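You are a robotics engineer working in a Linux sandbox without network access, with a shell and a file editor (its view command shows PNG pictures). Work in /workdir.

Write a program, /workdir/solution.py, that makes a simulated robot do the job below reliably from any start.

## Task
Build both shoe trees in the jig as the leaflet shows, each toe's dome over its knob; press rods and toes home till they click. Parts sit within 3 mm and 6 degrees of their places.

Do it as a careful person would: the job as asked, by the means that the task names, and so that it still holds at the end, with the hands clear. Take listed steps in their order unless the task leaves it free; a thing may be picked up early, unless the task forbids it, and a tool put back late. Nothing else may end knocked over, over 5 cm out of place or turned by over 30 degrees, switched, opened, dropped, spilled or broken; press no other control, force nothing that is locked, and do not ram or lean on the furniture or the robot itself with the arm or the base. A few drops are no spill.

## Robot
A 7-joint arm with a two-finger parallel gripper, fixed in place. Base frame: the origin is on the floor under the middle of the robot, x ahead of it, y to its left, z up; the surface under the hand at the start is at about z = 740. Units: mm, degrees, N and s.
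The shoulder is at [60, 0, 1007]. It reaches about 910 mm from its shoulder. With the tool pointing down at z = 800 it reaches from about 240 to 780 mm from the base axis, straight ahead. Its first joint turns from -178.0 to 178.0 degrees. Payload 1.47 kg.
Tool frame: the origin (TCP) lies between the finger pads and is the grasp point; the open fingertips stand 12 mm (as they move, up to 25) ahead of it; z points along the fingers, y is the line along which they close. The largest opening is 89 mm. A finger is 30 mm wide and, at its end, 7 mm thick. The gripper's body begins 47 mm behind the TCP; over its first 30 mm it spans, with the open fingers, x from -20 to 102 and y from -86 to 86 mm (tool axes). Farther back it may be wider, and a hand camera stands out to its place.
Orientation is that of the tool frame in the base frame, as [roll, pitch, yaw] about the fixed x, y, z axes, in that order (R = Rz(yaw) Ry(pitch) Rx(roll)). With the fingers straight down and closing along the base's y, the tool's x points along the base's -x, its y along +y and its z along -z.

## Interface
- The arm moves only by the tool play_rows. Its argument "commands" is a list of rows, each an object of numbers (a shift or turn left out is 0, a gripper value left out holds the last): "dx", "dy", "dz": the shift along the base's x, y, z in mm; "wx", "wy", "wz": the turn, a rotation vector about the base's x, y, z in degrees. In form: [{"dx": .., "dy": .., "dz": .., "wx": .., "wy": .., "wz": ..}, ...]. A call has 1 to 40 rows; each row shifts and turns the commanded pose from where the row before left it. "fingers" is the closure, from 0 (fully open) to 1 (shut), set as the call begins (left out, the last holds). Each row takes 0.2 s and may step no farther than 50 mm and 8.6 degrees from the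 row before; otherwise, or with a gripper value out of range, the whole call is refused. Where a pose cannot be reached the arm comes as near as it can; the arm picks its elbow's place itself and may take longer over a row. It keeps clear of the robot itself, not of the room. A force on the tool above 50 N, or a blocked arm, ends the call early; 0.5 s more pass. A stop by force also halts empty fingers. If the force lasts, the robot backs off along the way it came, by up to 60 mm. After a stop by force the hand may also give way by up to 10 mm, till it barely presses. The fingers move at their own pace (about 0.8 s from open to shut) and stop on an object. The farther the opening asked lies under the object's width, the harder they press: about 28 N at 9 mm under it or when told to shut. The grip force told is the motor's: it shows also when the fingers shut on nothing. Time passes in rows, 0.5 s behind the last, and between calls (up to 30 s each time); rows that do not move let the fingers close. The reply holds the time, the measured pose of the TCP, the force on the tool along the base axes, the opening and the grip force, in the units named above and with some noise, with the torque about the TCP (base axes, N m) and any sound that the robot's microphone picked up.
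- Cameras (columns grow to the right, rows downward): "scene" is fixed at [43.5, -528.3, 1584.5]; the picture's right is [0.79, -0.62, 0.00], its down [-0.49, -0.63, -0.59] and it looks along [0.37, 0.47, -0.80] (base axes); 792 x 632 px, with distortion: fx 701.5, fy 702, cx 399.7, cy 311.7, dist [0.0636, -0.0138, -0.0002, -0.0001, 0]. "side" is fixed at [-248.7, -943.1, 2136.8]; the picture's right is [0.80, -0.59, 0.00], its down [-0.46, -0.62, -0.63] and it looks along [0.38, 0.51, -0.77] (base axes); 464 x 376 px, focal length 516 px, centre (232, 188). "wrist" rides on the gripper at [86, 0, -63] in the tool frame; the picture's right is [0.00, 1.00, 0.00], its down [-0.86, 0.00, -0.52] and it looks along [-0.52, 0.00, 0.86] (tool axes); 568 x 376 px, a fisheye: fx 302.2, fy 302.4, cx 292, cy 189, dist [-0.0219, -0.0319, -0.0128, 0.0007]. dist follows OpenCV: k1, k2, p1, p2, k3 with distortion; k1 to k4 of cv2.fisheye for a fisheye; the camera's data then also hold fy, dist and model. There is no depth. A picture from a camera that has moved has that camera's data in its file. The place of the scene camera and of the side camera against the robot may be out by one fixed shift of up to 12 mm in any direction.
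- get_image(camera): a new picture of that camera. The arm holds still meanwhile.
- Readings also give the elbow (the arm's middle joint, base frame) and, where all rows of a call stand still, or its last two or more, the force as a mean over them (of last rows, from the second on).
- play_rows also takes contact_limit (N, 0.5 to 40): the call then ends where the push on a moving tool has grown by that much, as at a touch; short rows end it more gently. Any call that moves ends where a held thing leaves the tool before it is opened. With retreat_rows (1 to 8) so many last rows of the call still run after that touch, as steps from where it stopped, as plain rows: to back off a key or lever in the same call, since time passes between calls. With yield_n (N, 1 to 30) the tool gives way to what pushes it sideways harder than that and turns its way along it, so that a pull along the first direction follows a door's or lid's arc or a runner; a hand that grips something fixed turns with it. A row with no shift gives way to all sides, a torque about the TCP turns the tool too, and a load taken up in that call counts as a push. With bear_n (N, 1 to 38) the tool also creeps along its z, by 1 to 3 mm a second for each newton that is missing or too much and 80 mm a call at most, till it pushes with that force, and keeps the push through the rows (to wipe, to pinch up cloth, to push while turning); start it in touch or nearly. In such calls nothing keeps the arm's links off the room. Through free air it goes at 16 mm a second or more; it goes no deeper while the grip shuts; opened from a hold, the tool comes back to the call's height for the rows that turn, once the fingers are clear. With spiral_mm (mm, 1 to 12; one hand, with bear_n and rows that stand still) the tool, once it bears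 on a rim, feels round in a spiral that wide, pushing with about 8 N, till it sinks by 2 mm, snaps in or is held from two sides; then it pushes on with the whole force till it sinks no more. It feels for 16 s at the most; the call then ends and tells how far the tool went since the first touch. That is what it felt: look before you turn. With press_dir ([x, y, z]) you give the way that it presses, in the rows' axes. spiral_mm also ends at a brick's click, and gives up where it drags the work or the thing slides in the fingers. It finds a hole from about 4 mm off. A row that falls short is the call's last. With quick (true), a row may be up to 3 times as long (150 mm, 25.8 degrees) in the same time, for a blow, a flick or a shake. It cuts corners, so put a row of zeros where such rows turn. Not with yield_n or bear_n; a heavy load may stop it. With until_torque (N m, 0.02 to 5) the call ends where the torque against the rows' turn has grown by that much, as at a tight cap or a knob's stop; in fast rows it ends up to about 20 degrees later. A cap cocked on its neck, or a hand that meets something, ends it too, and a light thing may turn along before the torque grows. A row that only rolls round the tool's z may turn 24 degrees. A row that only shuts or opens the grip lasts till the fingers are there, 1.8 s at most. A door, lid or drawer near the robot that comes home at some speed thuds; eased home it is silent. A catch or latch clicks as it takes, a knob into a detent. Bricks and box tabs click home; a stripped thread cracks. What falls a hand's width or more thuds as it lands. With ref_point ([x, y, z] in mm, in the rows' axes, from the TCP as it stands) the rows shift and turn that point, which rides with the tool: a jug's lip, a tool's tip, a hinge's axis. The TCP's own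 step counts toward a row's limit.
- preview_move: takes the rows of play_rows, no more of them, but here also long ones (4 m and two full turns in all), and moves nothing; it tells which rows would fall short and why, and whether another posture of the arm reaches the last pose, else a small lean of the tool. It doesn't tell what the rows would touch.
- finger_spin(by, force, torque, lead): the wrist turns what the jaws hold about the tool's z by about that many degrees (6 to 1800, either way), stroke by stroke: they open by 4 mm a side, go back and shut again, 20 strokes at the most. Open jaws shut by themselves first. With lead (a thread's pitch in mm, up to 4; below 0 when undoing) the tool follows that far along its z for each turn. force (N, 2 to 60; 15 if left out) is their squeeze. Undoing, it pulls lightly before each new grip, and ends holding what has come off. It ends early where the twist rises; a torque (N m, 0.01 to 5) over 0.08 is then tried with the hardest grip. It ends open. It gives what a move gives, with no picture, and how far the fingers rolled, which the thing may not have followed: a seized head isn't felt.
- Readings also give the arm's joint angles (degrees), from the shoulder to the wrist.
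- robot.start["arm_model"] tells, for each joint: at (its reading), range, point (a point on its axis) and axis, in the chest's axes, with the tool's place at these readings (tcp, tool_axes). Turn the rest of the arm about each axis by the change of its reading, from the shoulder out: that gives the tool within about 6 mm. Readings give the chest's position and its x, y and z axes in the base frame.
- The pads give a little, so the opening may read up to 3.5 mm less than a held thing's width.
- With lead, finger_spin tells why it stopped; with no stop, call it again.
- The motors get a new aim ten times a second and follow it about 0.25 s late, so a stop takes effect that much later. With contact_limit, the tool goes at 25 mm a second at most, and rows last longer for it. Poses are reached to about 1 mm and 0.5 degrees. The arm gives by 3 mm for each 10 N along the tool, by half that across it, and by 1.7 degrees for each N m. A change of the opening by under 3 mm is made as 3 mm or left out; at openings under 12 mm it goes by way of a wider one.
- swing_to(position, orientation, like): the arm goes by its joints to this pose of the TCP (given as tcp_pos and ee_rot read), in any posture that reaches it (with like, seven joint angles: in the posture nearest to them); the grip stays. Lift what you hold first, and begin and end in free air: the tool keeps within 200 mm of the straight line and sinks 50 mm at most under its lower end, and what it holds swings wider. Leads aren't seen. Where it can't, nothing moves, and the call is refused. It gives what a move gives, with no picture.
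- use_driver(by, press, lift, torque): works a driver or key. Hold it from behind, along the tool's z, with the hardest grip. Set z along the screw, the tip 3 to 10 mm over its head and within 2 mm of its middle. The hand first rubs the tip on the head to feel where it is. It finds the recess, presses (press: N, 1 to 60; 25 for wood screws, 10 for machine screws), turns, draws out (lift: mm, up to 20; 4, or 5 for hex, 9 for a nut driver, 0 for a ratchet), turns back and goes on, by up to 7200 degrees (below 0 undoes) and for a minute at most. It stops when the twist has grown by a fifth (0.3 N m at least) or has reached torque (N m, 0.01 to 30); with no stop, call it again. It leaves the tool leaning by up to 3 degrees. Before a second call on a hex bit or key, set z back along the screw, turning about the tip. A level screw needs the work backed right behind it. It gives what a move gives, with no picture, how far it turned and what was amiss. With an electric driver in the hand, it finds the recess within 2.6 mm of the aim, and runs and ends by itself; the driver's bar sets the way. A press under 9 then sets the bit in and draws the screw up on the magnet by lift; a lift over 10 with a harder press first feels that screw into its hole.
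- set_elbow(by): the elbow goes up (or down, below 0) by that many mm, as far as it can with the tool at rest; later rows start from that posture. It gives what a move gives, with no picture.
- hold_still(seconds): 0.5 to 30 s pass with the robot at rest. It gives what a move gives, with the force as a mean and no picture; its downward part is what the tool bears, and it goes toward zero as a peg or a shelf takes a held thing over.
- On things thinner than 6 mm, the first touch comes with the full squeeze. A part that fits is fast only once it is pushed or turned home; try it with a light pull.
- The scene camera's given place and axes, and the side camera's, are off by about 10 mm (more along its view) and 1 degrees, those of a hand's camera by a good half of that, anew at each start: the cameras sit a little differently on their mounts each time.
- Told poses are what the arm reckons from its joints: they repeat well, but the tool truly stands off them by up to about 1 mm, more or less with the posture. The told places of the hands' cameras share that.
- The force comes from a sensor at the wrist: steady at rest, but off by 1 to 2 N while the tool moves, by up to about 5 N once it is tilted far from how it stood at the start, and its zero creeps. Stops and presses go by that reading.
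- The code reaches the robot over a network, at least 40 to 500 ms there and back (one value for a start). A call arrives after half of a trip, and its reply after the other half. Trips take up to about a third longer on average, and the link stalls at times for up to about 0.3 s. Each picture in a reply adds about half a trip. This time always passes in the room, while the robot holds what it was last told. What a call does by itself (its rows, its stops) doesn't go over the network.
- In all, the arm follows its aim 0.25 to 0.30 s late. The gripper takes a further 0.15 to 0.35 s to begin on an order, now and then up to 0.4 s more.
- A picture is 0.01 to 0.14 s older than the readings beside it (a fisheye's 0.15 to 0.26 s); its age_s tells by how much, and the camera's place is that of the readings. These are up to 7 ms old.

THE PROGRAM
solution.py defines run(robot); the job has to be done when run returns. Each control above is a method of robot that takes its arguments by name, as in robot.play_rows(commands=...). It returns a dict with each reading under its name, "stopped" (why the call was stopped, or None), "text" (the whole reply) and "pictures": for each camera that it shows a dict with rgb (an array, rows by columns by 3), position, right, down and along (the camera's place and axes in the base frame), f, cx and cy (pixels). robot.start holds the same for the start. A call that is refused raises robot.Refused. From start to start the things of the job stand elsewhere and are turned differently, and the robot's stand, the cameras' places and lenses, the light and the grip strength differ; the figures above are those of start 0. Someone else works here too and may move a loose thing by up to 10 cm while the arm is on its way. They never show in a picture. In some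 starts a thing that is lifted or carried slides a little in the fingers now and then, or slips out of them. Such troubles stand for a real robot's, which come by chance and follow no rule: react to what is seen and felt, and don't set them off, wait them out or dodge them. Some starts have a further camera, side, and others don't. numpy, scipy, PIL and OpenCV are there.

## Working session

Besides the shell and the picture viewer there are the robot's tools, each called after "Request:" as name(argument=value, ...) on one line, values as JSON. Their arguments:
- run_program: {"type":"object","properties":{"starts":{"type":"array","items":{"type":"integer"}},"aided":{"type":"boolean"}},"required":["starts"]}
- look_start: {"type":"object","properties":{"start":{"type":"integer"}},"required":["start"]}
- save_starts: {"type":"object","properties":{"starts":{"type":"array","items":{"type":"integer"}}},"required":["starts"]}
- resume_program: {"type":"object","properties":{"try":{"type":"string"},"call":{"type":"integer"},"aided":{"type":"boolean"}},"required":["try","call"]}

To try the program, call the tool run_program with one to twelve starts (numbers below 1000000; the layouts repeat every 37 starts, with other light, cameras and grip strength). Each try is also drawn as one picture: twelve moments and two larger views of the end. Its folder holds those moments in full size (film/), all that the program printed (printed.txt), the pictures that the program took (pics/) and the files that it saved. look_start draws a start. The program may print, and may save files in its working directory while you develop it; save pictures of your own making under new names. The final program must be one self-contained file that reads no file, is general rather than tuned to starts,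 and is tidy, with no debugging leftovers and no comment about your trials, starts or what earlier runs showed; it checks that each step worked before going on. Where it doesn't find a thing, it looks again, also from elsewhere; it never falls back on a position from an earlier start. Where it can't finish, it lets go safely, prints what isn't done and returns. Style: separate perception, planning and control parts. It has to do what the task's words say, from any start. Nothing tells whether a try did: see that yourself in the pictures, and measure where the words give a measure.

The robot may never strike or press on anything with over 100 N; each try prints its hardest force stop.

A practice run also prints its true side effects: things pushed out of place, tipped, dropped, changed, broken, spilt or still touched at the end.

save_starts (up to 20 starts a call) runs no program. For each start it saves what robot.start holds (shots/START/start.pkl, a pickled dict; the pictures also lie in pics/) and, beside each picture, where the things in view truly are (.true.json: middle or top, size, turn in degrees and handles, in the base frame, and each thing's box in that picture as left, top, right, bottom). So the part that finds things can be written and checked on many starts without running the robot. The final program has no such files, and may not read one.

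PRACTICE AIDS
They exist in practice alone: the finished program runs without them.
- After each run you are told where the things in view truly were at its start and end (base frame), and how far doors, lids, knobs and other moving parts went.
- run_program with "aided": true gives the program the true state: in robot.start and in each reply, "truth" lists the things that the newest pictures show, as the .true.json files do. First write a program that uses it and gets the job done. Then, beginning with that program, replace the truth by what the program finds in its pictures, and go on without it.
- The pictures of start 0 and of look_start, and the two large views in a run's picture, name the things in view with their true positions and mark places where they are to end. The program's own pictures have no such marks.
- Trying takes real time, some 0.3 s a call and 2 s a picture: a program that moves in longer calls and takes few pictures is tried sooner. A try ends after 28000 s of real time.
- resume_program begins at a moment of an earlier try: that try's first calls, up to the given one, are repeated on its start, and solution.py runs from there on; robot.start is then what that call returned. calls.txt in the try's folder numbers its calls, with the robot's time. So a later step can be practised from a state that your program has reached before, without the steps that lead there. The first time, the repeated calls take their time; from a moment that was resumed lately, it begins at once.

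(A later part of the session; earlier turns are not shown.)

```bash
cd /workdir && cat src/d_plan.py
```

```text
# ======================================================================================
# Planning
# ======================================================================================

class ArmModel:
    """The arm's kinematics, for many postures at once, with the elbow kept on top."""

    def __init__(self, start):
        model = start['arm_model']
        chest = frame(np.array(start['chest axes']).T, start['chest position'])
        self.zero = np.array(model['at'])
        self.points = apply(chest, model['point'])
        self.axes = unit(np.array(model['axis']) @ chest[:3, :3].T)
        self.crosses = np.cross(np.eye(3), self.axes[:, None])
        self.tool = chest @ frame(Rotation.from_matrix(np.array(model['tool_axes']).T).as_matrix(), model['tcp'])
        self.shoulder = self.points[0]
        # Well inside the joints' ranges, short of the mast at the stand's back left, and of a stretched elbow.
        self.low, self.high = (np.array(model['range']) + (12, -12)).T
        self.high[0] = 100.0
        self.low[3], self.high[3] = 36.0, 168.0
        self.low[4], self.high[4] = -125.0, 125.0

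    def forward(self, joints):
        """The tool's poses, and a point on and the direction of each joint's axis."""
        angles = np.radians(np.atleast_2d(joints) - self.zero)[..., None, None]
        turns = np.eye(3) + np.sin(angles) * self.crosses + (1 - np.cos(angles)) * (self.crosses @ self.crosses)
        link = np.tile(np.eye(4), (len(angles), 1, 1))
        points, axes = np.empty((2, len(angles), 7, 3))
        for k in range(7):
            points[:, k], axes[:, k] = link[:, :3, :3] @ self.points[k] + link[:, :3, 3], link[:, :3, :3] @ self.axes[k]
            link[:, :3, :3] = link[:, :3, :3] @ turns[:, k]
            link[:, :3, 3] = points[:, k] - link[:, :3, :3] @ self.points[k]
        return link @ self.tool, points, axes

    def solve_near(self, poses, near):
        """Joint angles for the poses, next to the given ones; not a number where there are none."""
        joints, found = np.array(near, float), np.full((len(poses), 7), np.nan)
        joints[:, 2] = 0.0
        wrists = poses[:, :3, 3] - 247 * poses[:, :3, 2] - self.shoulder
        open_ = np.flatnonzero((np.linalg.norm(wrists, axis=1) < 725) & ~np.isnan(joints[:, 0]))
        for _ in range(25):
            if not len(open_):
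                break
            reached, points, axes = self.forward(joints[open_])
            twist = Rotation.from_matrix(poses[open_, :3, :3] @ reached[:, :3, :3].swapaxes(1, 2)).as_rotvec()
            error = np.c_[(poses[open_] - reached)[:, :3, 3] / 300, twist]
            there = np.abs(error).max(1) < 5e-4
            found[open_[there]] = joints[open_[there]]
            slopes = np.concatenate([np.cross(axes, reached[:, None, :3, 3] - points) / 300, axes], 2)
            slopes[:, 2] = 0
            steps = (slopes @ np.linalg.solve(slopes.swapaxes(1, 2) @ slopes + 1e-4 * np.eye(6), error[..., None]))[..., 0]
            joints[open_] += np.degrees(steps) / np.maximum(1.0, 2 * np.abs(steps).max(1, keepdims=True))
            joints[:, 3] = np.maximum(joints[:, 3], self.low[3] - 5)
            open_ = open_[~there]
        found[:, 6] = wrap(found[:, 6])
        found[np.any((found < self.low) | (found > self.high), axis=1)] = np.nan
        return found

    def solve(self, poses):
        """Joint angles for the poses; not a number where they are out of reach."""
        bearings = heading((poses[:, :3, 3] - 247 * poses[:, :3, 2] - self.shoulder).T)
        found = np.full((len(poses), 7), np.nan)
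        for twist, bend in ((0, 60), (0, -30)):
            open_ = np.isnan(found[:, 0])
            near = np.tile([0.0, 20, 0, 110, twist, bend, 0], (open_.sum(), 1))
            near[:, 0] = bearings[open_]
            rest = self.forward(near)[0][:, :3, :3].swapaxes(1, 2) @ poses[open_, :3, :3]
            near[:, 6] = np.degrees(np.arctan2(rest[:, 1, 0] - rest[:, 0, 1], rest[:, 0, 0] + rest[:, 1, 1]))
            found[open_] = self.solve_near(poses[open_], near)
        return found

    def forearm(self, joints):
        """The centres of balls of 48 mm radius that fill the arm from its elbow to its wrist; both bulge to one side."""
        _, points, axes = self.forward(joints)
        elbow, wrist, hinge, along, across = points[:, 3], points[:, 4], axes[:, 3], axes[:, 4], axes[:, 5]
        centres = [wrist - back * along for back in range(0, 271, 45)]
        centres += [wrist - back * along - out * across for back, out in ((0, 35), (0, 66), (45, 66), (90, 52), (130, 25))]
        centres += [wrist - 265 * along - 60 * hinge, elbow - 80 * hinge, elbow, points[:, 6] - 97 * axes[:, 6]]
        return np.stack(centres, 1)

    @staticmethod
    def strain(joints):
        """A cost for postures near the mast, a joint's end, a stretched elbow or a straight wrist."""
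        _, _, _, elbow, twist, bend, roll = np.abs(joints).T
        excess = ((joints[:, 0] - 92) / 8, (roll - 120) / 30, (55 - elbow) / 15, (elbow - 152) / 15,
                  (20 - bend) / 8, (twist - 80) / 30)
        return np.maximum(excess, 0).sum(0)


def finger_balls(opening):
    """Balls (x, y, z, radius) in the tool frame that fill the fingers."""
    tip, inner = fingertip(opening), opening / 2
    balls = []
    for side in (-1, 1):
        balls += [(x, side * (inner + 3.5), tip - 2.0, 2.0) for x in (-13.5, 13.5)]
        balls += [(x, side * (inner + 3.5), tip - z, 3.5) for x in (-12, -4, 4, 12) for z in (3.5, 12)]
        balls += [(x, side * (inner + 6.5), tip - z, 6.5) for x in (-9, 0, 9) for z in (22, 32)]
    return np.array(balls)


def body_balls(opening):
    """Likewise for the fingers' links, the gripper's body, the camera and the wrist."""
    tip, inner = fingertip(opening), opening / 2
    balls = [(0, 0, -135, 45), (0, 0, -175, 48), (0, 0, -215, 46), (0, 0, -260, 50), (88, 0, -68, 21), (60, 0, -98, 14)]
    for side in (-1, 1):
        balls += [(x, side * (inner + 11), tip - 45, 9) for x in (-7, 7)]
        balls += [(0, side * (inner + 28), tip - 60, 13), (0, side * (inner / 2 + 40), -80, 14), (0, side * 50, -165, 14)]
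        balls += [(0, side * y, -67, 20) for y in (9, 28)] + [(0, side * 22, -100, 30)]
        balls += [(-50, side * 12, z, 19) for z in (-88, -120)]
    return np.array(balls, float)


def hand_balls(opening):
    return np.vstack([finger_balls(opening), body_balls(opening)])


def balls_of(shape, pose):
    """Balls that fill a shape at a pose."""
    low, high = shape.points.min(0), shape.points.max(0)
    radius = min(9.0, (high - low).min() / 2)
    lines = [np.linspace(a + radius, b - radius, int((b - a - radius) / 14) + 1) for a, b in zip(low, high)]
    centres = np.array(list(itertools.product(*lines)))
    return np.c_[apply(pose, centres), np.full(len(centres), radius)]


class Obstacles:
    """The boxes of things, which the hand and what it holds keep clear of."""

    def __init__(self, things):
        self.boxes = [(pose, half[thing.shape.round:]) for thing in things for pose, half in thing.boxes]

    def gaps(self, centres, radii):
        """For each set of balls, the least room to a box, up to 30 mm."""
        least = np.full(len(centres), 30.0)
        middles = centres.mean(1)
        sizes = (np.linalg.norm(centres - middles[:, None], axis=2) + radii).max(1, initial=0)
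        for pose, half in self.boxes:
            near = box_distance(middles, pose, half) < sizes + 30
            least[near] = np.minimum(least[near], (box_distance(centres[near], pose, half) - radii).min(1))
        return least

    def room(self, poses, balls):
        """For each pose of the tool, the room between balls in its frame and the boxes."""
        return self.gaps(balls[:, :3] @ poses[:, :3, :3].swapaxes(1, 2) + poses[:, None, :3, 3], balls[:, 3])

    def forearm_room(self, arm, joints):
        """Likewise for the forearm in each posture, less an allowance for the elbow, which wanders."""
        centres = arm.forearm(joints)
        return np.minimum(self.gaps(centres, 48.0 + 14), centres[..., 2].min(1) - 48 - 14 - TABLE_Z)


def lowest(poses, balls):
    """For each pose of the tool, the height of the lowest point of balls in its frame."""
    return (poses[:, 2, :3] @ balls[:, :3].T - balls[:, 3]).min(1) + poses[:, 2, 3]


def box_distance(points, pose, half):
    """How far points lie outside a box; with only two half sizes, outside a cylinder."""
    local = np.abs((points - pose[:3, 3]) @ pose[:3, :3])
    excess = (local if len(half) == 3 else np.stack([np.hypot(local[..., 0], local[..., 1]), local[..., 2]], -1)) - half
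    return np.linalg.norm(np.maximum(excess, 0), axis=-1) + np.minimum(excess.max(-1), 0)


ROOM = 22.0                    # the hand passes things at this distance


class Router:
    """Finds ways through free air."""

    def __init__(self, arm):
        self.arm = arm

    def raised(self, joints, height):
        """A posture with the tool turned alike but lifted to a height, drawn in or out as far as reach demands."""
        pose = self.arm.forward(joints)[0][0]
        if pose[2, 3] >= height:
            return joints
        inward = unit((self.arm.shoulder - pose[:3, 3]) * (1, 1, 0))
        poses = np.array([moved(pose, (height - pose[2, 3]) * Z + pull * inward) for pull in (0, 20, 45, 80, 130, -40, -90)])
        found = self.arm.solve_near(poses, [joints] * len(poses))
        found = found[np.abs(found[:, 6] - joints[6]) < 90]
        return found[0] if len(found) else joints

    def straightened(self, leg, point):
        """A leg with the tool turned alike but a point of its frame going straight, if the arm can do that."""
        poses = self.arm.forward(leg)[0]
        path = poses[:, :3, :3] @ point + poses[:, :3, 3]
        poses[:, :3, 3] += np.linspace(path[0], path[-1], len(path)) - path
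        found = self.arm.solve_near(poses, leg)
        return found if np.all(np.abs(np.diff(found, axis=0)) < 5) else leg

    def is_clear(self, way, obstacles, balls, height):
        """Whether a way has room all along, and this height over the table; near its ends, no less than at them."""
        poses = self.arm.forward(way)[0]
        for room in ((lowest(poses, balls) - TABLE_Z) * ROOM / height, obstacles.room(poses, balls),
                     obstacles.forearm_room(self.arm, way) + 10):
            needed = [room[end] - 2 + np.linalg.norm(poses[:, :3, 3] - poses[end, :3, 3], axis=1) / 10 for end in (0, -1)]
            if room[-1] < 0 or np.any(room < np.minimum(ROOM, np.minimum(*needed))):
                return False
        return True

    def route(self, start, goal, obstacles, balls, carried=None):
        """Postures along the lowest clear way from one posture to another; None if there is none.

        A thing that is carried, given by its centre in the tool frame, goes straight and low, so that it cannot fall far.
        """
        over_table = 88 if carried is None else 55
        if not self.is_clear(goal[None], obstacles, balls, over_table):
            return None
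        heights = (750, 820, 850, 880, 915, 955, 1000, 1050, 1110, 1190, 1280)
        leaving, arriving = ({height: self.raised(end, height) for height in heights} for end in (start, goal))
        overhead = np.array([(start[0] + goal[0]) / 2, -5, 0, 95, 0, 85, (start[6] + goal[6]) / 2])
        pairs = sorted(itertools.product(heights, heights), key=lambda pair: sum(pair) + 0.3 * max(pair))
        tried = set()
        for detour, (first, last) in itertools.product(([], [overhead]), pairs):
            stations = np.array([start, leaving[first], *detour, arriving[last], goal])
            if stations.tobytes() in tried:
                continue
            tried.add(stations.tobytes())
            legs = [np.linspace(a, b, 2 + int(np.abs(a - b).max() / 1.5)) for a, b in zip(stations, stations[1:])]
            ways = [legs] if carried is None else [[self.straightened(leg, carried) for leg in legs], legs]
            for way in map(np.vstack, ways):
                if self.is_clear(way, obstacles, balls, over_table):
                    return way
        return None


def tool_down(yaw, lean=0.0):
    """The tool pointing down with its camera towards the yaw, and leaning its fingers that way by so much."""
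    return turn(Z, yaw) @ turn(Y, -lean) @ turn(X, 180)


def looking_at(target, yaw, lean, range_):
    """The tool's pose that has a point in the middle of the hand camera's picture."""
    tool = tool_down(yaw, lean)
    return moved(tool, target - apply(tool @ MOUNT, (0, 0, range_)))


# ---- Grips, and how to get a thing from one pose to another with them ----------------

BACK_OFF = 75.0                # the hand comes and goes along its fingers, from this far back
REGRASP_COST = 3.0


@dataclass
class Grip:
    pose: np.ndarray           # the tool in the thing's frame
    width: float               # of the thing between the pads
    opening: float             # of the fingers as they come and go
    cost: float
    fits: bool = True          # whether the thing may be built in with this grip, or only handled


def grips_at(point, closing, leans, width, opening, depth, cost=0.0, aside=0.0, fits=True, both_ways=True):
    """Grips that have a point of the thing so deep between the pads, and so far aside towards their leading corner.

    The pads close along the heading given; with no lean the fingers point along the thing's -z.
    """
    grips = []
    for yaw, lean in itertools.product((closing + 90, closing - 90)[:1 + both_ways], leans):
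        tool = moved(tool_down(yaw, lean), point) @ shift(aside * np.sign(lean), 0, depth - fingertip(width))
        grips.append(Grip(tool, width, opening, cost + min(abs(lean), 45) / 40 * fits, fits))
    return grips


def end_grips(length, depth):
    """Grips on both ends of a short round part, to get it away from a wall that it lies along."""
    return [Grip(turn(Y, 90) @ grip.pose @ shift(aside), length, length + 12, 2.0, False)
            for grip in grips_at((0, 0, 0), 0, [0], length, length + 12, depth, both_ways=False) for aside in (-12, 0, 12)]


def either_side(*leans):
    return sorted({side * lean for lean in leans for side in (-1, 1)})


def leaves_room(shape, grip):
    """Whether the gripper's body stays clear of the thing that it holds."""
    balls = body_balls(grip.opening)
    return (np.linalg.norm(apply(grip.pose, balls[:, :3])[:, None] - shape.points, axis=2) - balls[:, 3:]).min() > 3


def make_grips():
    all_round = range(-180, 180, 15)
    slight, strong, square = either_side(0, 10, 20), either_side(30, 45), either_side(90)
    heel = (grips_at((0, -4, -12), 0, slight + strong, 54, 72, 12)
            + grips_at((0, 9, -14), 90, slight + strong, 60.5, 78, 10, cost=1.5)
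            + grips_at((0, -4, -32), 0, all_round, 54, 72, 10, cost=1.0, fits=False)
            + grips_at((0, 2.5, -42), 90, either_side(*range(60, 181, 15)), 46.5, 66, 10, cost=1.0, fits=False))
    for side in (-1, 1):
        heel += grips_at((-5.2 * side, 2.1, -40), 62 * side, either_side(*range(45, 136, 15)), 54.6, 72, 14, cost=1.5, fits=False)
    for grip in grips_at((0, 0, 0), 0, all_round, HEEL_HEIGHT, 88.8, 5, cost=2.0, fits=False):
        grip.pose = shift(0, -1, -HEEL_HEIGHT / 2) @ turn(Y, 90) @ grip.pose
        heel.append(grip)
    toe = (grips_at((0, -8, 76), 0, slight, 74, 88.8, 10)
           + grips_at((0, -7, 60), 0, strong, 76, 88.8, 10)
           + grips_at((0, -2, 84), 90, slight, 37, 60, 14, cost=2.0, fits=False)
           + grips_at((0, -7, 55), 0, range(-180, 180, 10), 77, 88.8, 10, cost=0.5, fits=False)
           + grips_at((0, -5, 55), 0, either_side(40, 50, 60, 70), 77, 88.8, 7, cost=1.5, aside=-6, fits=False)
           + grips_at((0, 1, 45), 90, either_side(45, 60, 75), 45, 66, 14, cost=1.5, fits=False))
    for roll in either_side(10, 17, 24, 30):
        rolled = grips_at((0, -7, 35), roll, either_side(*range(45, 136, 15)), 77, 88.8, 9 + abs(roll) / 6, 1 + abs(roll) / 8, fits=False)
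        toe += [grip for grip in rolled if grip.pose[1, 2] > 0]
    rod = grips_at((0, 0, 42), 0, slight + strong, 7, 20, 14, both_ways=False)
    for along, opening, cost in ((12, 20, 1.0), (12, 13, 2.0), (45, 13, 3.0)):
        rod += grips_at((0, 0, along), 0, [90], 7, opening, 2.1, cost, both_ways=False)
    for along, lean in itertools.product((-25, 0, 25), (-60, 60)):
        rod += grips_at((0, 0, along), 0, [lean], 7, 16, 2.3, 3.0, aside=-13.7, fits=False, both_ways=False)
    spring = (grips_at((0, 0, 12), 0, slight + strong, 13.6, 26, 10, both_ways=False)
              + grips_at((0, 0, 5), 0, square, 13.6, 26, 4.5, cost=1.0, both_ways=False)
              + grips_at((0, 0, 3), 0, either_side(60), 13.6, 22, 4.6, cost=1.5, aside=-12.2, both_ways=False)
              + grips_at((0, 0, 3), 0, either_side(45), 13.6, 22, 3.9, cost=2.0, aside=-11.1, both_ways=False)
              + end_grips(SPRING_LENGTH, 4.5))
    ferrule = (grips_at((0, 0, 0), 0, [0], 16, 28, 4.3, both_ways=False)
               + grips_at((0, 0, 0), 0, square, 16, 28, 6, cost=1.5, both_ways=False)
               + end_grips(FERRULE_LENGTH, 5.5))
    for lean, aside, depth in ((10, 6, 2.8), (20, 8, 2.0), (45, 11, 2.2), (45, -10.3, 4.7), (60, -11.4, 5.5)):
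        ferrule += grips_at((0, 0, 0), 0, either_side(lean), 16, 28 - 4 * (aside < 0), depth, lean / 40, aside, both_ways=False)
    return {shape: [grip for grip in grips if leaves_room(shape, grip)]
            for shape, grips in ((HEEL, heel), (TOE, toe), (ROD, rod), (SPRING, spring), (FERRULE, ferrule))}


GRIPS = make_grips()


def alike_poses(shape, pose):
    """The poses in which a shape fills the same place."""
    if not shape.round:
        return pose[None]
    across = np.cross(pose[:3, 2], Z)
    if np.linalg.norm(across) > 0.5:
        pose = pose @ turn(Z, heading(across @ pose[:3, :3]))
    return np.array([pose @ turn(X, flip) @ turn(Z, spin) for flip in (0, 180) for spin in range(0, 360, 15)])


@dataclass
class Transfer:
    """The next move for a thing: the tool's pose that takes it, the grip, and whether that grip can build it in."""
    tool: np.ndarray
    grip: Grip
    final: bool
    cost: float


@dataclass
class Drag:
    tool: np.ndarray
    pull: np.ndarray
    raking: bool


class Planner:
    """Chooses grips, and places to put a thing down for a new grip, among the things as they stand."""

    def __init__(self, arm, obstacles, table, failed):
        """The last are poses of the tool that have not worked out, and are to be avoided."""
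        self.arm, self.obstacles, self.table, self.failed = arm, obstacles, table, failed

    def tool_costs(self, tools, width, opening, rise):
        """What it costs to take or leave a thing with the tool at each pose; infinite where it cannot be done."""
        costs = np.full(len(tools), np.inf)
        fingers, body = np.vstack([finger_balls(width), finger_balls(opening)]), body_balls(opening)
        left = np.flatnonzero((tools[:, 2, 2] < 0.1) & (lowest(tools, fingers) > TABLE_Z + 0.9)
                              & (lowest(tools, body) > TABLE_Z + 8))
        joints = self.arm.solve(tools[left])
        strain = self.arm.strain(joints)
        for stations in (tools[left] @ shift(z=-BACK_OFF), shift(z=rise) @ tools[left]):
            others = self.arm.solve_near(stations, joints)
            strain = np.maximum(strain, self.arm.strain(others)) + np.where(np.abs(others - joints).max(1) < 45, 0, np.nan)
        left, joints, strain = (values[~np.isnan(strain)] for values in (left, joints, strain))
        room = self.obstacles.forearm_room(self.arm, joints)
        for way in ([tools[left] @ shift(z=-back) for back in np.linspace(0, BACK_OFF, 4)]
                    + [shift(z=up) @ tools[left] for up in (rise / 2, rise)]):
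            room = np.minimum.reduce([room, self.obstacles.room(way, fingers), self.obstacles.room(way, body) - 3])
        tight = np.minimum(room, lowest(tools[left], body) - TABLE_Z - 5)
        costs[left] = np.where(room > 0.9, strain + np.interp(tight, (1, 2, 12), (4, 2, 0)) + (1 + tools[left, 2, 2]), np.inf)
        for tool in self.failed:
            costs += 3 * (np.linalg.norm((tools - tool)[:, :3] * (60, 60, 60, 1), axis=(1, 2)) < 35)
        return costs

    def grip_costs(self, poses, grips, rise):
        """The same for a thing at each pose (rows) and each grip (columns)."""
        costs = np.empty((len(poses), len(grips)))
        for size in {(grip.width, grip.opening) for grip in grips}:
            columns = [k for k, grip in enumerate(grips) if (grip.width, grip.opening) == size]
            tools = poses[:, None] @ np.array([grips[k].pose for k in columns])
            costs[:, columns] = self.tool_costs(tools.reshape(-1, 4, 4), *size, rise).reshape(len(poses), -1)
        return costs

    def free_spots(self, shape, near, count=8):
        """Open places on the table within easy reach, each with a cost for a long way there and for the table's edge."""
        grid = np.mgrid[-700:701:25, -700:701:25].reshape(2, -1).T
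        spots = np.c_[grid + self.arm.shoulder[:2], np.full(len(grid), TABLE_Z + 10)]
        reach = np.linalg.norm(grid, axis=1)
        edge = np.array([inside_by(self.table, spot) for spot in spots])
        room = np.min([box_distance(spots, *box) for box in self.obstacles.boxes], axis=0)
        costs = (np.maximum(0, 200 - edge) / 45) ** 2 + np.linalg.norm((spots - near)[:, :2], axis=1) / 200
        merit = np.minimum(room, 140) - np.abs(reach - 520) / 4 - 15 * costs
        merit[(room < shape.radius + 10) | (edge < shape.radius + 15) | (reach < 330) | (reach > 700)] = -np.inf
        chosen = []
        while len(chosen) < count and np.isfinite(merit.max()):
            chosen.append((spots[merit.argmax()], costs[merit.argmax()]))
            merit[np.linalg.norm(spots - chosen[-1][0], axis=1) < 70] = -np.inf
        return chosen

    def places(self, shape, near, rests, yaw_step):
        """Poses for a thing at the open places, and their costs."""
        ways = [(rest, yaw) for rest in rests for yaw in range(0, shape.turn_range(rest), yaw_step)]
        choices = list(itertools.product(self.free_spots(shape, near), ways))
        return ([shape.resting(rest, *spot[:2], yaw) for (spot, _), (rest, yaw) in choices],
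                np.array([cost + shape.steady.get(rest, 10) for (_, cost), (rest, _) in choices]))

    def fitting_costs(self, shape, goal, rise):
        grips = GRIPS[shape]
        costs = self.grip_costs(alike_poses(shape, goal), grips, rise).min(0)
        return np.where([grip.fits for grip in grips], costs, np.inf)

    def stopovers(self, shape, near, fitting):
        """Poses to put a thing down in, the cost of finishing from each, and that of finishing with each grip."""
        poses, reaching = self.places(shape, near, shape.steady, 20)
        if not poses:
            return poses, reaching, fitting
        alike = np.array([alike_poses(shape, pose) for pose in poses])
        costs = self.grip_costs(alike.reshape(-1, 4, 4), GRIPS[shape], 30).reshape(*alike.shape[:2], -1).min(1)
        own, holding = np.array([grip.cost for grip in GRIPS[shape]]), fitting
        for _ in range(3):
            standing = (costs + own + holding).min(1) + REGRASP_COST + reaching
            holding = np.minimum(fitting, (costs + standing[:, None]).min(0))
        return poses, standing, holding

    def transfer(self, thing, lift, goal, rise):
        """The best way to take up a thing that is to go to the goal; None if there is none."""
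        grips, poses = GRIPS[thing.shape], alike_poses(thing.shape, thing.pose)
        taking = self.grip_costs(poses, grips, lift) + [grip.cost for grip in grips]
        fitting = holding = self.fitting_costs(thing.shape, goal, rise)
        if (taking + fitting).min() > taking.min() + REGRASP_COST:
            holding = self.stopovers(thing.shape, thing.centre, fitting)[2]
        costs = taking + holding
        pose, grip = np.unravel_index(costs.argmin(), costs.shape)
        if np.isinf(costs[pose, grip]):
            return None
        return Transfer(poses[pose] @ grips[grip].pose, grips[grip], holding[grip] == fitting[grip], costs[pose, grip])

    def leaving(self, shape, held, grip, poses, rise):
        """For a thing held at a pose in the tool frame: the cost of leaving it at each pose, and the tool's pose."""
        tools = np.array([alike_poses(shape, pose) for pose in poses]) @ inverse(held)
        costs = self.tool_costs(tools.reshape(-1, 4, 4), grip.width, grip.opening, rise).reshape(len(poses), -1)
        return costs.min(1), tools[np.arange(len(poses)), costs.argmin(1)]

    def setting_down(self, shape, held, grip, poses, costs):
        """The tool's pose that leaves a held thing at the best of the poses, which have their own costs; or None."""
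        if not poses:
            return None
        efforts, tools = self.leaving(shape, held, grip, [moved(pose, 4 * Z) for pose in poses], 30)
        costs = efforts + np.minimum(costs, 50)
        return moved(tools[costs.argmin()], -4 * Z) if np.isfinite(costs.min()) else None

    def stopover(self, shape, held, grip, near, goal, rise):
        """The same where the thing is to be taken on to the goal with a new grip."""
        return self.setting_down(shape, held, grip, *self.stopovers(shape, near, self.fitting_costs(shape, goal, rise))[:2])

    def parking(self, shape, held, grip, near):
        """The same where it only has to be got rid of."""
        return self.setting_down(shape, held, grip, *self.places(shape, near, shape.rests if shape.round else shape.steady, 30))

    def pressing(self, point, tool):
        """The pose, turned little from the tool's, in which the shut fingertips rest on a point; or None."""
        tools = np.array([moved(tool_down(yaw, lean), point) @ shift(z=-fingertip(0))
                          for yaw in range(0, 360, 15) for lean in (0, 8)])
        costs = self.tool_costs(tools, 0, 0, 20) + [np.linalg.norm(rotation_between(tool, other)) / 90 for other in tools]
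        costs[1::2] += 2
        return tools[costs.argmin()] if np.isfinite(costs.min()) else None

    def dragging(self, thing):
        """For a thing that cannot be gripped where it is: a pull into the open, and the tool's pose to begin it in; or None.

        The fingertips press on the thing's top, or, where it would roll from under them, rake it along from behind.
        """
        shape, balls, axis = thing.shape, balls_of(thing.shape, np.eye(4)), thing.pose[:3, 2]
        rolls, height = shape.round and abs(axis[2]) < 0.7, thing.centre[2] - TABLE_Z
        pulls = np.array([length * turn(Z, heading(axis) + yaw)[:3, 0] for length in (30, 50, 80, 120)
                          for yaw in range(0, 360, 90 if rolls else 20)])
        ways = np.array([[moved(thing.pose, share * pull) for share in (0, 0.25, 0.5, 0.75, 1)] for pull in pulls])
        room = self.obstacles.room(ways.reshape(-1, 4, 4), balls).reshape(len(pulls), -1)
        costs = np.array([self.grip_costs(alike_poses(shape, way[-1])[::3], GRIPS[shape], 30).min() for way in ways])
        costs = np.minimum(costs, 12) + np.abs(np.linalg.norm(pulls, axis=1) - 50) / 60 - room[:, -1] / 10
        costs += [np.maximum(0, distance(thing.centre + pull, self.arm.shoulder) - 720) / 30 for pull in pulls]
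        for k in np.argsort(costs):
            pull, back = pulls[k], -unit(pulls[k])
            if room[k].min() < min(room[k, 0] - 1, 3) or inside_by(self.table, thing.centre + pull) < 70:
                continue
            raking = rolls and abs(back @ axis) < 0.5
            if raking:
                gap = 2 * height + 5
                point, pull, yaws = thing.centre + gap * back + (1.5 - height) * Z, pull - gap / 2 * back, [heading(back)]
            else:
                point, yaws = thing.top_over(thing.centre + 0.6 * height * back), range(0, 360, 15)
            tools = np.array([moved(tool_down(yaw, lean), point) @ shift(14 * (raking or lean > 0), 0, -fingertip(0))
                              for yaw in yaws for lean in (0, 20, 35, 50)])
            efforts = sum(self.tool_costs(shift(*share * pull) @ tools, 0, 0, 20) for share in (0, 0.5, 1))
            if np.isfinite(efforts.min()):
                return Drag(tools[efforts.argmin()], pull, raking)
        return None
```

```bash
cd /workdir && cat src/e_control.py && cat src/b_things.py && cat dev/tr.sh && cat dev/show.py && ls runs | tail -20
```

```text
# ======================================================================================
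# Control
# ======================================================================================

class Trouble(Exception):
    """A step did not go as planned, and may be tried again."""


class Stuck(Exception):
    """The job cannot go on."""


STILL = np.zeros(6)


def step_between(start, end):
    return np.r_[(end - start)[:3, 3], rotation_between(start, end)]


def stepped(pose, step):
    return moved(turned_about(pose, pose[:3, 3], step[3:]), step[:3])


class Hand:
    """Moves the robot, and keeps its latest readings and the pose that it was last sent to."""

    def __init__(self, robot):
        self.robot = robot
        self.mount_error = np.eye(4)
        self.clicks = 0
        self.gripped_at = None     # the opening at which a thing was gripped, for as long as it stays put
        self._read(robot.start)

    def _read(self, reply, aim=None):
        """Takes in a reply. The aim is what the rows add up to, where that is known; readings in free air improve it."""
        self.reply, self.time = reply, reply['t']
        self.pose = frame(Rotation.from_euler('xyz', reply['ee_rot'], degrees=True).as_matrix(), reply['tcp_pos'])
        self.joints = np.array(reply['joint angles'])
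        self.opening = reply['gripper_width']
        self.force = np.array(reply['ft_force'])
        self.clicks += 'snap' in str(reply.get('heard'))
        if self.gripped_at and ('left the tool' in str(reply.get('stopped')) or abs(self.opening - self.gripped_at) > 2.5):
            self.gripped_at = None
        if aim is None or distance(aim[:3, 3], self.pose[:3, 3]) > 15:
            self.aim, self._readings = self.pose, 1
        else:
            self.aim = aim
        return reply

    def rows(self, steps, **options):
        """Plays steps (shift and rotation vector each), in as many calls as it takes; tells why it stopped."""
        for first in range(0, len(steps), 40):
            batch = steps[first:first + 40]
            rows = [dict(zip(('dx', 'dy', 'dz', 'wx', 'wy', 'wz'), map(float, step))) for step in batch]
            reply = self.robot.play_rows(commands=rows, **options)
            as_told = not reply['stopped'] and not {'bear_n', 'yield_n'} & set(options)
            self._read(reply, functools.reduce(stepped, batch, self.aim) if as_told else None)
            if reply['stopped']:
                break
        return self.reply['stopped']

    def follow(self, poses, stride=40.0, swing=7.5, **options):
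        """Goes along closely spaced poses, easing in and out; the stride and the swing are a row's most."""
        poses = [self.aim, *poses]
        steps = [step_between(a, b) for a, b in zip(poses, poses[1:])]
        effort = np.cumsum([0] + [max(np.linalg.norm(s[:3]) / stride, np.linalg.norm(s[3:]) / swing) + 1e-6 for s in steps])
        pace = np.ones(int(np.ceil(effort[-1])) + 1)
        pace[[0, -1]] = 0.5
        stations = [self.aim]
        for at in np.cumsum(pace) / pace.sum() * effort[-1]:
            k = min(np.searchsorted(effort, at), len(steps)) - 1
            stations.append(stepped(poses[k], steps[k] * (at - effort[k]) / (effort[k + 1] - effort[k])))
        return self.rows([step_between(a, b) for a, b in zip(stations, stations[1:])] + [STILL], **options)

    def line(self, pose, stride=20.0, **options):
        return self.follow([pose], stride, **options)

    def trust_reading(self):
        """After a move through free air, the measured pose tells of the aim, give or take the joints' play."""
        self._readings = min(self._readings + 1, 5) if distance(self.aim[:3, 3], self.pose[:3, 3]) < 1.8 else 1
        self.aim = stepped(self.aim, step_between(self.aim, self.pose) / self._readings)

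    def feel(self, pose, stride, limit=4.0):
        """Goes straight to a pose, or as far as a touch; tells whether it was stopped."""
        return bool(self.line(pose, stride, contact_limit=limit))

    def press(self, force, depth):
        """Pushes straight down, till a click, the force or the depth, and eases off.

        The arm bends aside under load, so each step also takes the tool back to the line that it began on.
        """
        start, aim, clicks = self.pose, self.aim, self.clicks
        for _ in range(40):
            if self.clicks > clicks or self.force[2] > force or start[2, 3] - self.pose[2, 3] > depth:
                break
            step = 0.8 * step_between(self.pose, start)
            step[2] = -np.clip((force + 1 - self.force[2]) / 3, 0.5, 1.8)
            if self.rows([step]):
                break
        self.line(moved(aim, (self.pose[2, 3] - start[2, 3]) * Z), 3)

    def set_opening(self, opening):
        self.gripped_at = None
        self.rows([STILL] * 3, fingers=float(np.clip(1 - opening / 88.8, 0, 1)))

    def grip(self, width):
        """Shuts the fingers; tells whether they stop on something of this width."""
        self.set_opening(0)
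        if -5 < self.opening - width < 3:
            self.gripped_at = self.opening
        return bool(self.gripped_at)

    def is_empty(self):
        """Whether fingers that were told to shut have nothing between them, once they have had the time."""
        if not self.gripped_at:
            self.rows([STILL] * 6)
        return self.opening < 2.5

    def swing(self, pose, joints):
        """Goes by the joints into a posture; tells whether the robot found a way there."""
        try:
            self._read(self.robot.swing_to(position=pose[:3, 3].tolist(), orientation=roll_pitch_yaw(pose), like=joints.tolist()))
        except self.robot.Refused:
            return False
        return not self.reply['stopped']

    def picture(self, camera='wrist'):
        data = self.robot.get_image(camera=camera)['pictures'][camera]
        return Picture(data, self.pose, self.opening, self.mount_error) if camera == 'wrist' else Picture(data)


# ======================================================================================
# The things: their shapes, in their own frames
# ======================================================================================

TABLE_Z = 740.0
HOLE_X = 14.0                  # the two holes of a heel or toe lie this far to either side
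SOCKET_X = 75.0                # likewise the two sockets of the jig
ROD_LENGTH, SPRING_LENGTH, FERRULE_LENGTH = 109.0, 45.0, 12.0
HEEL_HEIGHT = 70.0
RACK_HEIGHT, PEG_HEIGHT = 28.0, 10.0
RACK_PLACES = (-60.0, -20.0, 20.0, 60.0)
RACK_ROW = 24.0
PLATE_HEIGHT, RIM_HEIGHT = 15.0, 49.2
LEAFLET_WIDTH, LEAFLET_HEIGHT, LEAFLET_LEAN = 424.0, 305.0, 28.0


def d_section(half_width, flat, dome, z, widest=0.29, count=40):
    """A D-shaped outline at height z, flat towards -y and domed towards +y."""
    t = np.arange(count) * 2 * np.pi / count
    power = np.where(np.sin(t) >= 0, 0.84, 0.41)
    x = np.sign(np.cos(t)) * np.abs(np.cos(t)) ** power
    y = widest + ((np.sin(t) >= 0) - widest) * np.abs(np.sin(t)) ** power
    return np.c_[half_width * x, flat + (dome - flat) * y, np.full(count, z)]


def circle(radius, z, count=20):
    t = np.arange(count) * 2 * np.pi / count
    return np.c_[radius * np.cos(t), radius * np.sin(t), np.full(count, z)]


def rectangle(half_x, half_y, z):
    return np.array([[half_x, half_y, z], [-half_x, half_y, z], [-half_x, -half_y, z], [half_x, -half_y, z]])


def lathe(*profile):
    return np.vstack([circle(radius, z) for radius, z in profile])


@dataclass
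class Marking:
    """A closed outline on a face, seen only from the side that the face's normal points to."""
    corners: np.ndarray
    normal: np.ndarray
    cue: str


@dataclass(eq=False)
class Shape:
    """What is known of a kind of thing: convex solids and markings to see, boxes to keep clear of."""
    name: str
    solids: list
    boxes: list
    markings: list = field(default_factory=list)
    colours: tuple = ()
    rests: dict = field(default_factory=dict)        # the ways it rests on a table
    steady: dict = field(default_factory=dict)       # those that it may be put down in, and at what cost
    round: bool = False
    rocking: float = 0.1       # by so many degrees it may be tilted from a way to rest
    toppled: float = 1.0       # the odds that it is not upright, where it is too far off to tell

    def __post_init__(self):
        self.points = np.vstack([points for points, _ in self.solids])
        self.centre = (self.solids[0][0].min(0) + self.solids[0][0].max(0)) / 2
        self.radius = np.linalg.norm(self.points - self.centre, axis=1).max()
        self.area = 0.8 * np.prod(np.sort(np.ptp(self.points, axis=0))[1:])

    def freedom(self, pose):
        """How far a thing that rests about so may be shifted along, and turned about, the base's axes."""
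        upright = abs(pose[2, 2]) > 0.95
        tilt = 0.1 if upright else self.rocking
        return 30, 30, 0.3 if upright or self.round else 0.8, tilt, tilt, 0.01 if upright and self.round else 30

    def turn_range(self, rest):
        """Through how many degrees about the vertical it takes up different places when it rests so."""
        return 360 if not self.round else 180 if rest == 'lying' else 1

    def resting(self, rest, x, y, yaw, level=TABLE_Z):
        """The pose in which the thing rests on a level with its centre over (x, y)."""
        pose = turn(Z, yaw) @ self.rests[rest] @ shift(*-self.centre)
        return moved(pose, (x, y, level - apply(pose, self.points)[:, 2].min()))

    def settled(self, pose):
        """The pose that the thing comes to rest in when it is let go on the table about so."""
        ups = [rest[2, :3] for rest in self.rests.values()]
        if self.round:
            ups = [unit(pose[2, :3] * (Z if abs(pose[2, 2]) > 0.7 else X + Y))]
        up = pose[:3, :3] @ max(ups, key=lambda up: pose[2, :3] @ up)
        pose = turned_about(pose, apply(pose, self.centre), unit(np.cross(up, Z)) * angle_between(up, Z))
        return moved(pose, (TABLE_Z - apply(pose, self.points)[:, 2].min()) * Z)


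def holes(z, normal):
    return [Marking(circle(3.75, z, 16) + side * HOLE_X * X, normal, 'dark') for side in (-1, 1)]


def make_heel():
    """Origin between the holes on top, +y towards the knob."""
    levels = ((-70, 17.8, -15.5, 15.8), (-66, 21.0, -18.3, 18.7), (-60, 23.6, -19.8, 21.8), (-50, 25.8, -20.7, 24.4),
              (-40, 26.9, -21.0, 25.9), (0, 27.0, -21.0, 26.0))
    body = np.vstack([d_section(half, flat, dome, z) for z, half, flat, dome in levels])
    knob = apply(shift(z=-14) @ turn(X, -90), lathe((2.8, 30.5), (6.5, 35.0), (6.5, 37.5), (4.5, 39.5)))
    rests = {'upright': np.eye(4), 'upside down': turn(X, 180), 'on its flat': turn(X, 90)}
    for roll, pitch in ((0, 20), (25, 18), (45, 9), (60, 0), (82, 0)):        # the knob props it up
        rests.update({f'rolled by {side}': turn(X, pitch - 90) @ turn(Z, side) for side in (-roll, roll)})
    steady = {'upright': 0, 'upside down': 0, 'on its flat': 0, 'rolled by -82': 2, 'rolled by 82': 2}
    return Shape('heel', [(body, 'wood'), (knob, 'brass')], [((-27, -21, -70), (27, 26, 0)), ((-7, 26, -21), (7, 40, -7))],
                 holes(0, Z), ('wood', 'brass'), rests, steady, rocking=4.0)


def make_toe():
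    """Origin between the holes in its foot, +y towards the dome, +z towards the tip."""
    levels = ((0, 38.9, -20.8, 25.9), (30, 38.9, -20.9, 25.6), (45, 38.9, -20.8, 23.3), (60, 37.9, -20.7, 20.0),
              (75, 35.9, -20.4, 16.2), (90, 32.4, -19.8, 12.2), (100, 29.3, -19.2, 9.2), (110, 24.6, -18.4, 5.8),
              (117, 19.9, -17.3, 2.7), (122, 14.8, -16.1, -0.3), (125, 9.6, -14.1, -3.4), (126, 6.8, -13.0, -5.4))
    body = np.vstack([d_section(half, flat, dome, z) for z, half, flat, dome in levels])

    def slot(x, y_low, y_high, normal):
        corners = [[x - 1.75, y_low, 45], [x + 1.75, y_low, 45], [x + 1.75, y_high, 85], [x - 1.75, y_high, 85]]
        return Marking(np.array(corners), unit(normal), 'dark')

    slots = [slot(x, -20.6, -19.5, -Y) for x in (-20, 20)]
    slots += [slot(x, 19.6, 9.2, (x / 45, 1, 0.26)) for x in (-20, 20)]
    rests = {'upright': np.eye(4), 'on its dome': turn(X, -103.5), 'on its sole': turn(X, 90)}
    return Shape('toe', [(body, 'wood')], [((-39, -21, 0), (39, 26, 70)), ((-36, -21, 70), (36, 17, 126))],
                 holes(0, -Z) + slots, ('wood',), rests, dict.fromkeys(rests, 0), rocking=2.0)


def make_round(name, radius, length, bevel, cue, colours, toppled=1.0):
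    """A turned part: origin in the middle, z along its axis."""
    half = length / 2
    body = lathe((radius - bevel, -half), (radius, bevel - half), (radius, half - bevel), (radius - bevel, half))
    steady = {'upright': 0, 'lying': 1} if half < 4 * radius else {'lying': 0}
    return Shape(name, [(body, cue)], [((-radius, -radius, -half), (radius, radius, half))], [], colours,
                 {'upright': np.eye(4), 'lying': turn(X, 90)}, steady, round=True, toppled=toppled)


def make_jig():
    """Origin on the table under its middle, +y towards the sockets' round sides."""
    plate = np.vstack([rectangle(129.6, 54.6, z) for z in (0, PLATE_HEIGHT)])
    sockets = [np.vstack([d_section(37, -31, 36.1, z, 0.36) for z in (PLATE_HEIGHT, RIM_HEIGHT)]) + x * X
               for x in (-SOCKET_X, SOCKET_X)]
    return Shape('jig', [(plate, 'green')] + [(socket, 'beige') for socket in sockets],
                 [(solid.min(0), solid.max(0)) for solid in (plate, *sockets)])


def make_rack():
    """Origin on the table under its middle, the springs' row towards +y."""
    block = np.vstack([rectangle(85, 45, z) for z in (0, RACK_HEIGHT)])
    pegs = [((x - 3, RACK_ROW - 3, RACK_HEIGHT), (x + 3, RACK_ROW + 3, RACK_HEIGHT + PEG_HEIGHT)) for x in RACK_PLACES]
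    return Shape('rack', [(block, 'beige')], [((-85, -45, 0), (85, 45, RACK_HEIGHT)), *pegs], [], ('beige',),
                 {'upright': np.eye(4)})


def make_leaflet():
    """Origin in the middle of its lower edge, z up along its face, +y out of its face."""
    half = LEAFLET_WIDTH / 2
    board = np.vstack([rectangle(half, 0.5, z) for z in (0, LEAFLET_HEIGHT)])
    return Shape('leaflet', [(board, 'paper')], [((-half - 5, -200, -5), (half + 5, 3, LEAFLET_HEIGHT + 10))])


HEEL, TOE, JIG, RACK, LEAFLET = make_heel(), make_toe(), make_jig(), make_rack(), make_leaflet()
ROD = make_round('rod', 3.5, ROD_LENGTH, 1.5, 'brass', ('brass',))
SPRING = make_round('spring', 6.8, SPRING_LENGTH, 0.5, 'any', ('grey', 'dark'))
FERRULE = make_round('ferrule', 8.0, FERRULE_LENGTH, 0.6, 'dark', ('dark', 'grey'), toppled=0.8)
PEDESTAL = Shape('pedestal', [(rectangle(1, 1, 0), 'any')], [((-150, -90, -600), (85, 90, 60))])


@dataclass(eq=False)
class Thing:
    shape: Shape
    pose: np.ndarray
    where: str = 'loose'       # or 'racked', 'built in', 'fixed'

    @property
    def centre(self):
        return apply(self.pose, self.shape.centre)

    @property
    def solids(self):
        return [apply(self.pose, points) for points, _ in self.shape.solids]

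    def top_over(self, point):
        """The point of the thing's upper side that lies over a point."""
        faces = ConvexHull(self.solids[0]).equations
        faces = faces[faces[:, 2] > 0.01]
        return np.r_[point[:2], (-(faces[:, :2] @ point[:2] + faces[:, 3]) / faces[:, 2]).min()]

    @property
    def boxes(self):
        """Each box as the pose of its middle and its half sizes."""
        return [(self.pose @ shift(*np.add(low, high) / 2), np.subtract(high, low) / 2) for low, high in self.shape.boxes]
#!/bin/bash
# tr.sh START FROM_TIME [TO_TIME]
d=$(ls -d runs/*_start$1 | tail -1); awk -v a=$2 -v b=${3:-99999} '$1>=a && $1<=b' $d/trace.txt | grep -v "press<\|take_stock" | sed 's/stopped in row [0-9]*: //; s/; the commanded pose is now the measured one//; s/  */ /g' | cut -c1-${W:-150}
import sys; sys.path.insert(0,'/workdir/dev')
from S import *
SH={s.name:s for s in (HEEL,TOE,ROD,SPRING,FERRULE,JIG,RACK,LEAFLET,PEDESTAL)}
def raw(run):
    if not run.startswith('runs') and not run.startswith('/'): run=sorted(glob.glob(f'/workdir/runs/*_start{run}'))[-1]
    return pickle.load(open(run+'/log.pkl','rb'))
def pic_of(e):
    d=dict(e['data']); d['rgb']=cv2.imdecode(d['rgb'],1)
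    return Picture(d,e['tool'],e['opening'],e['mount']) if e['tool'] is not None else Picture(d)
def things_of(e): return [Thing(SH[n],p,w) for n,p,w in e['things']]
def drawn(e,over=True):
    p=pic_of(e); items=[(t.shape,t.pose) for t in things_of(e)[1:] if p.has_view_of(t.centre) and t.shape not in (JIG,LEAFLET)]
    if e['load']: items.append((SH[e['load'][0]],e['tool']@e['load'][1]))
    return draw(p,items if over else [])
if __name__=='__main__':
    L=raw(sys.argv[1]); idx=eval(sys.argv[2]) if len(sys.argv)>2 else range(len(L)); cols=int(sys.argv[3]) if len(sys.argv)>3 else 4
    crop=int(sys.argv[4]) if len(sys.argv)>4 else 90
    mont([drawn(L[i],len(sys.argv)<6)[:,crop:568-crop] for i in idx],'/workdir/out/m1.png',cols,labels=[f"{i} {L[i]['tag']}" for i in idx])
020_start42
020_start43
020_start45
020_start46
020_start48
020_start49
020_start50
022_start43
022_start52
022_start53
022_start54
023_start55
023_start56
023_start57
023_start58
024_start60
024_start62
024_start63
024_start64
024_start65
```

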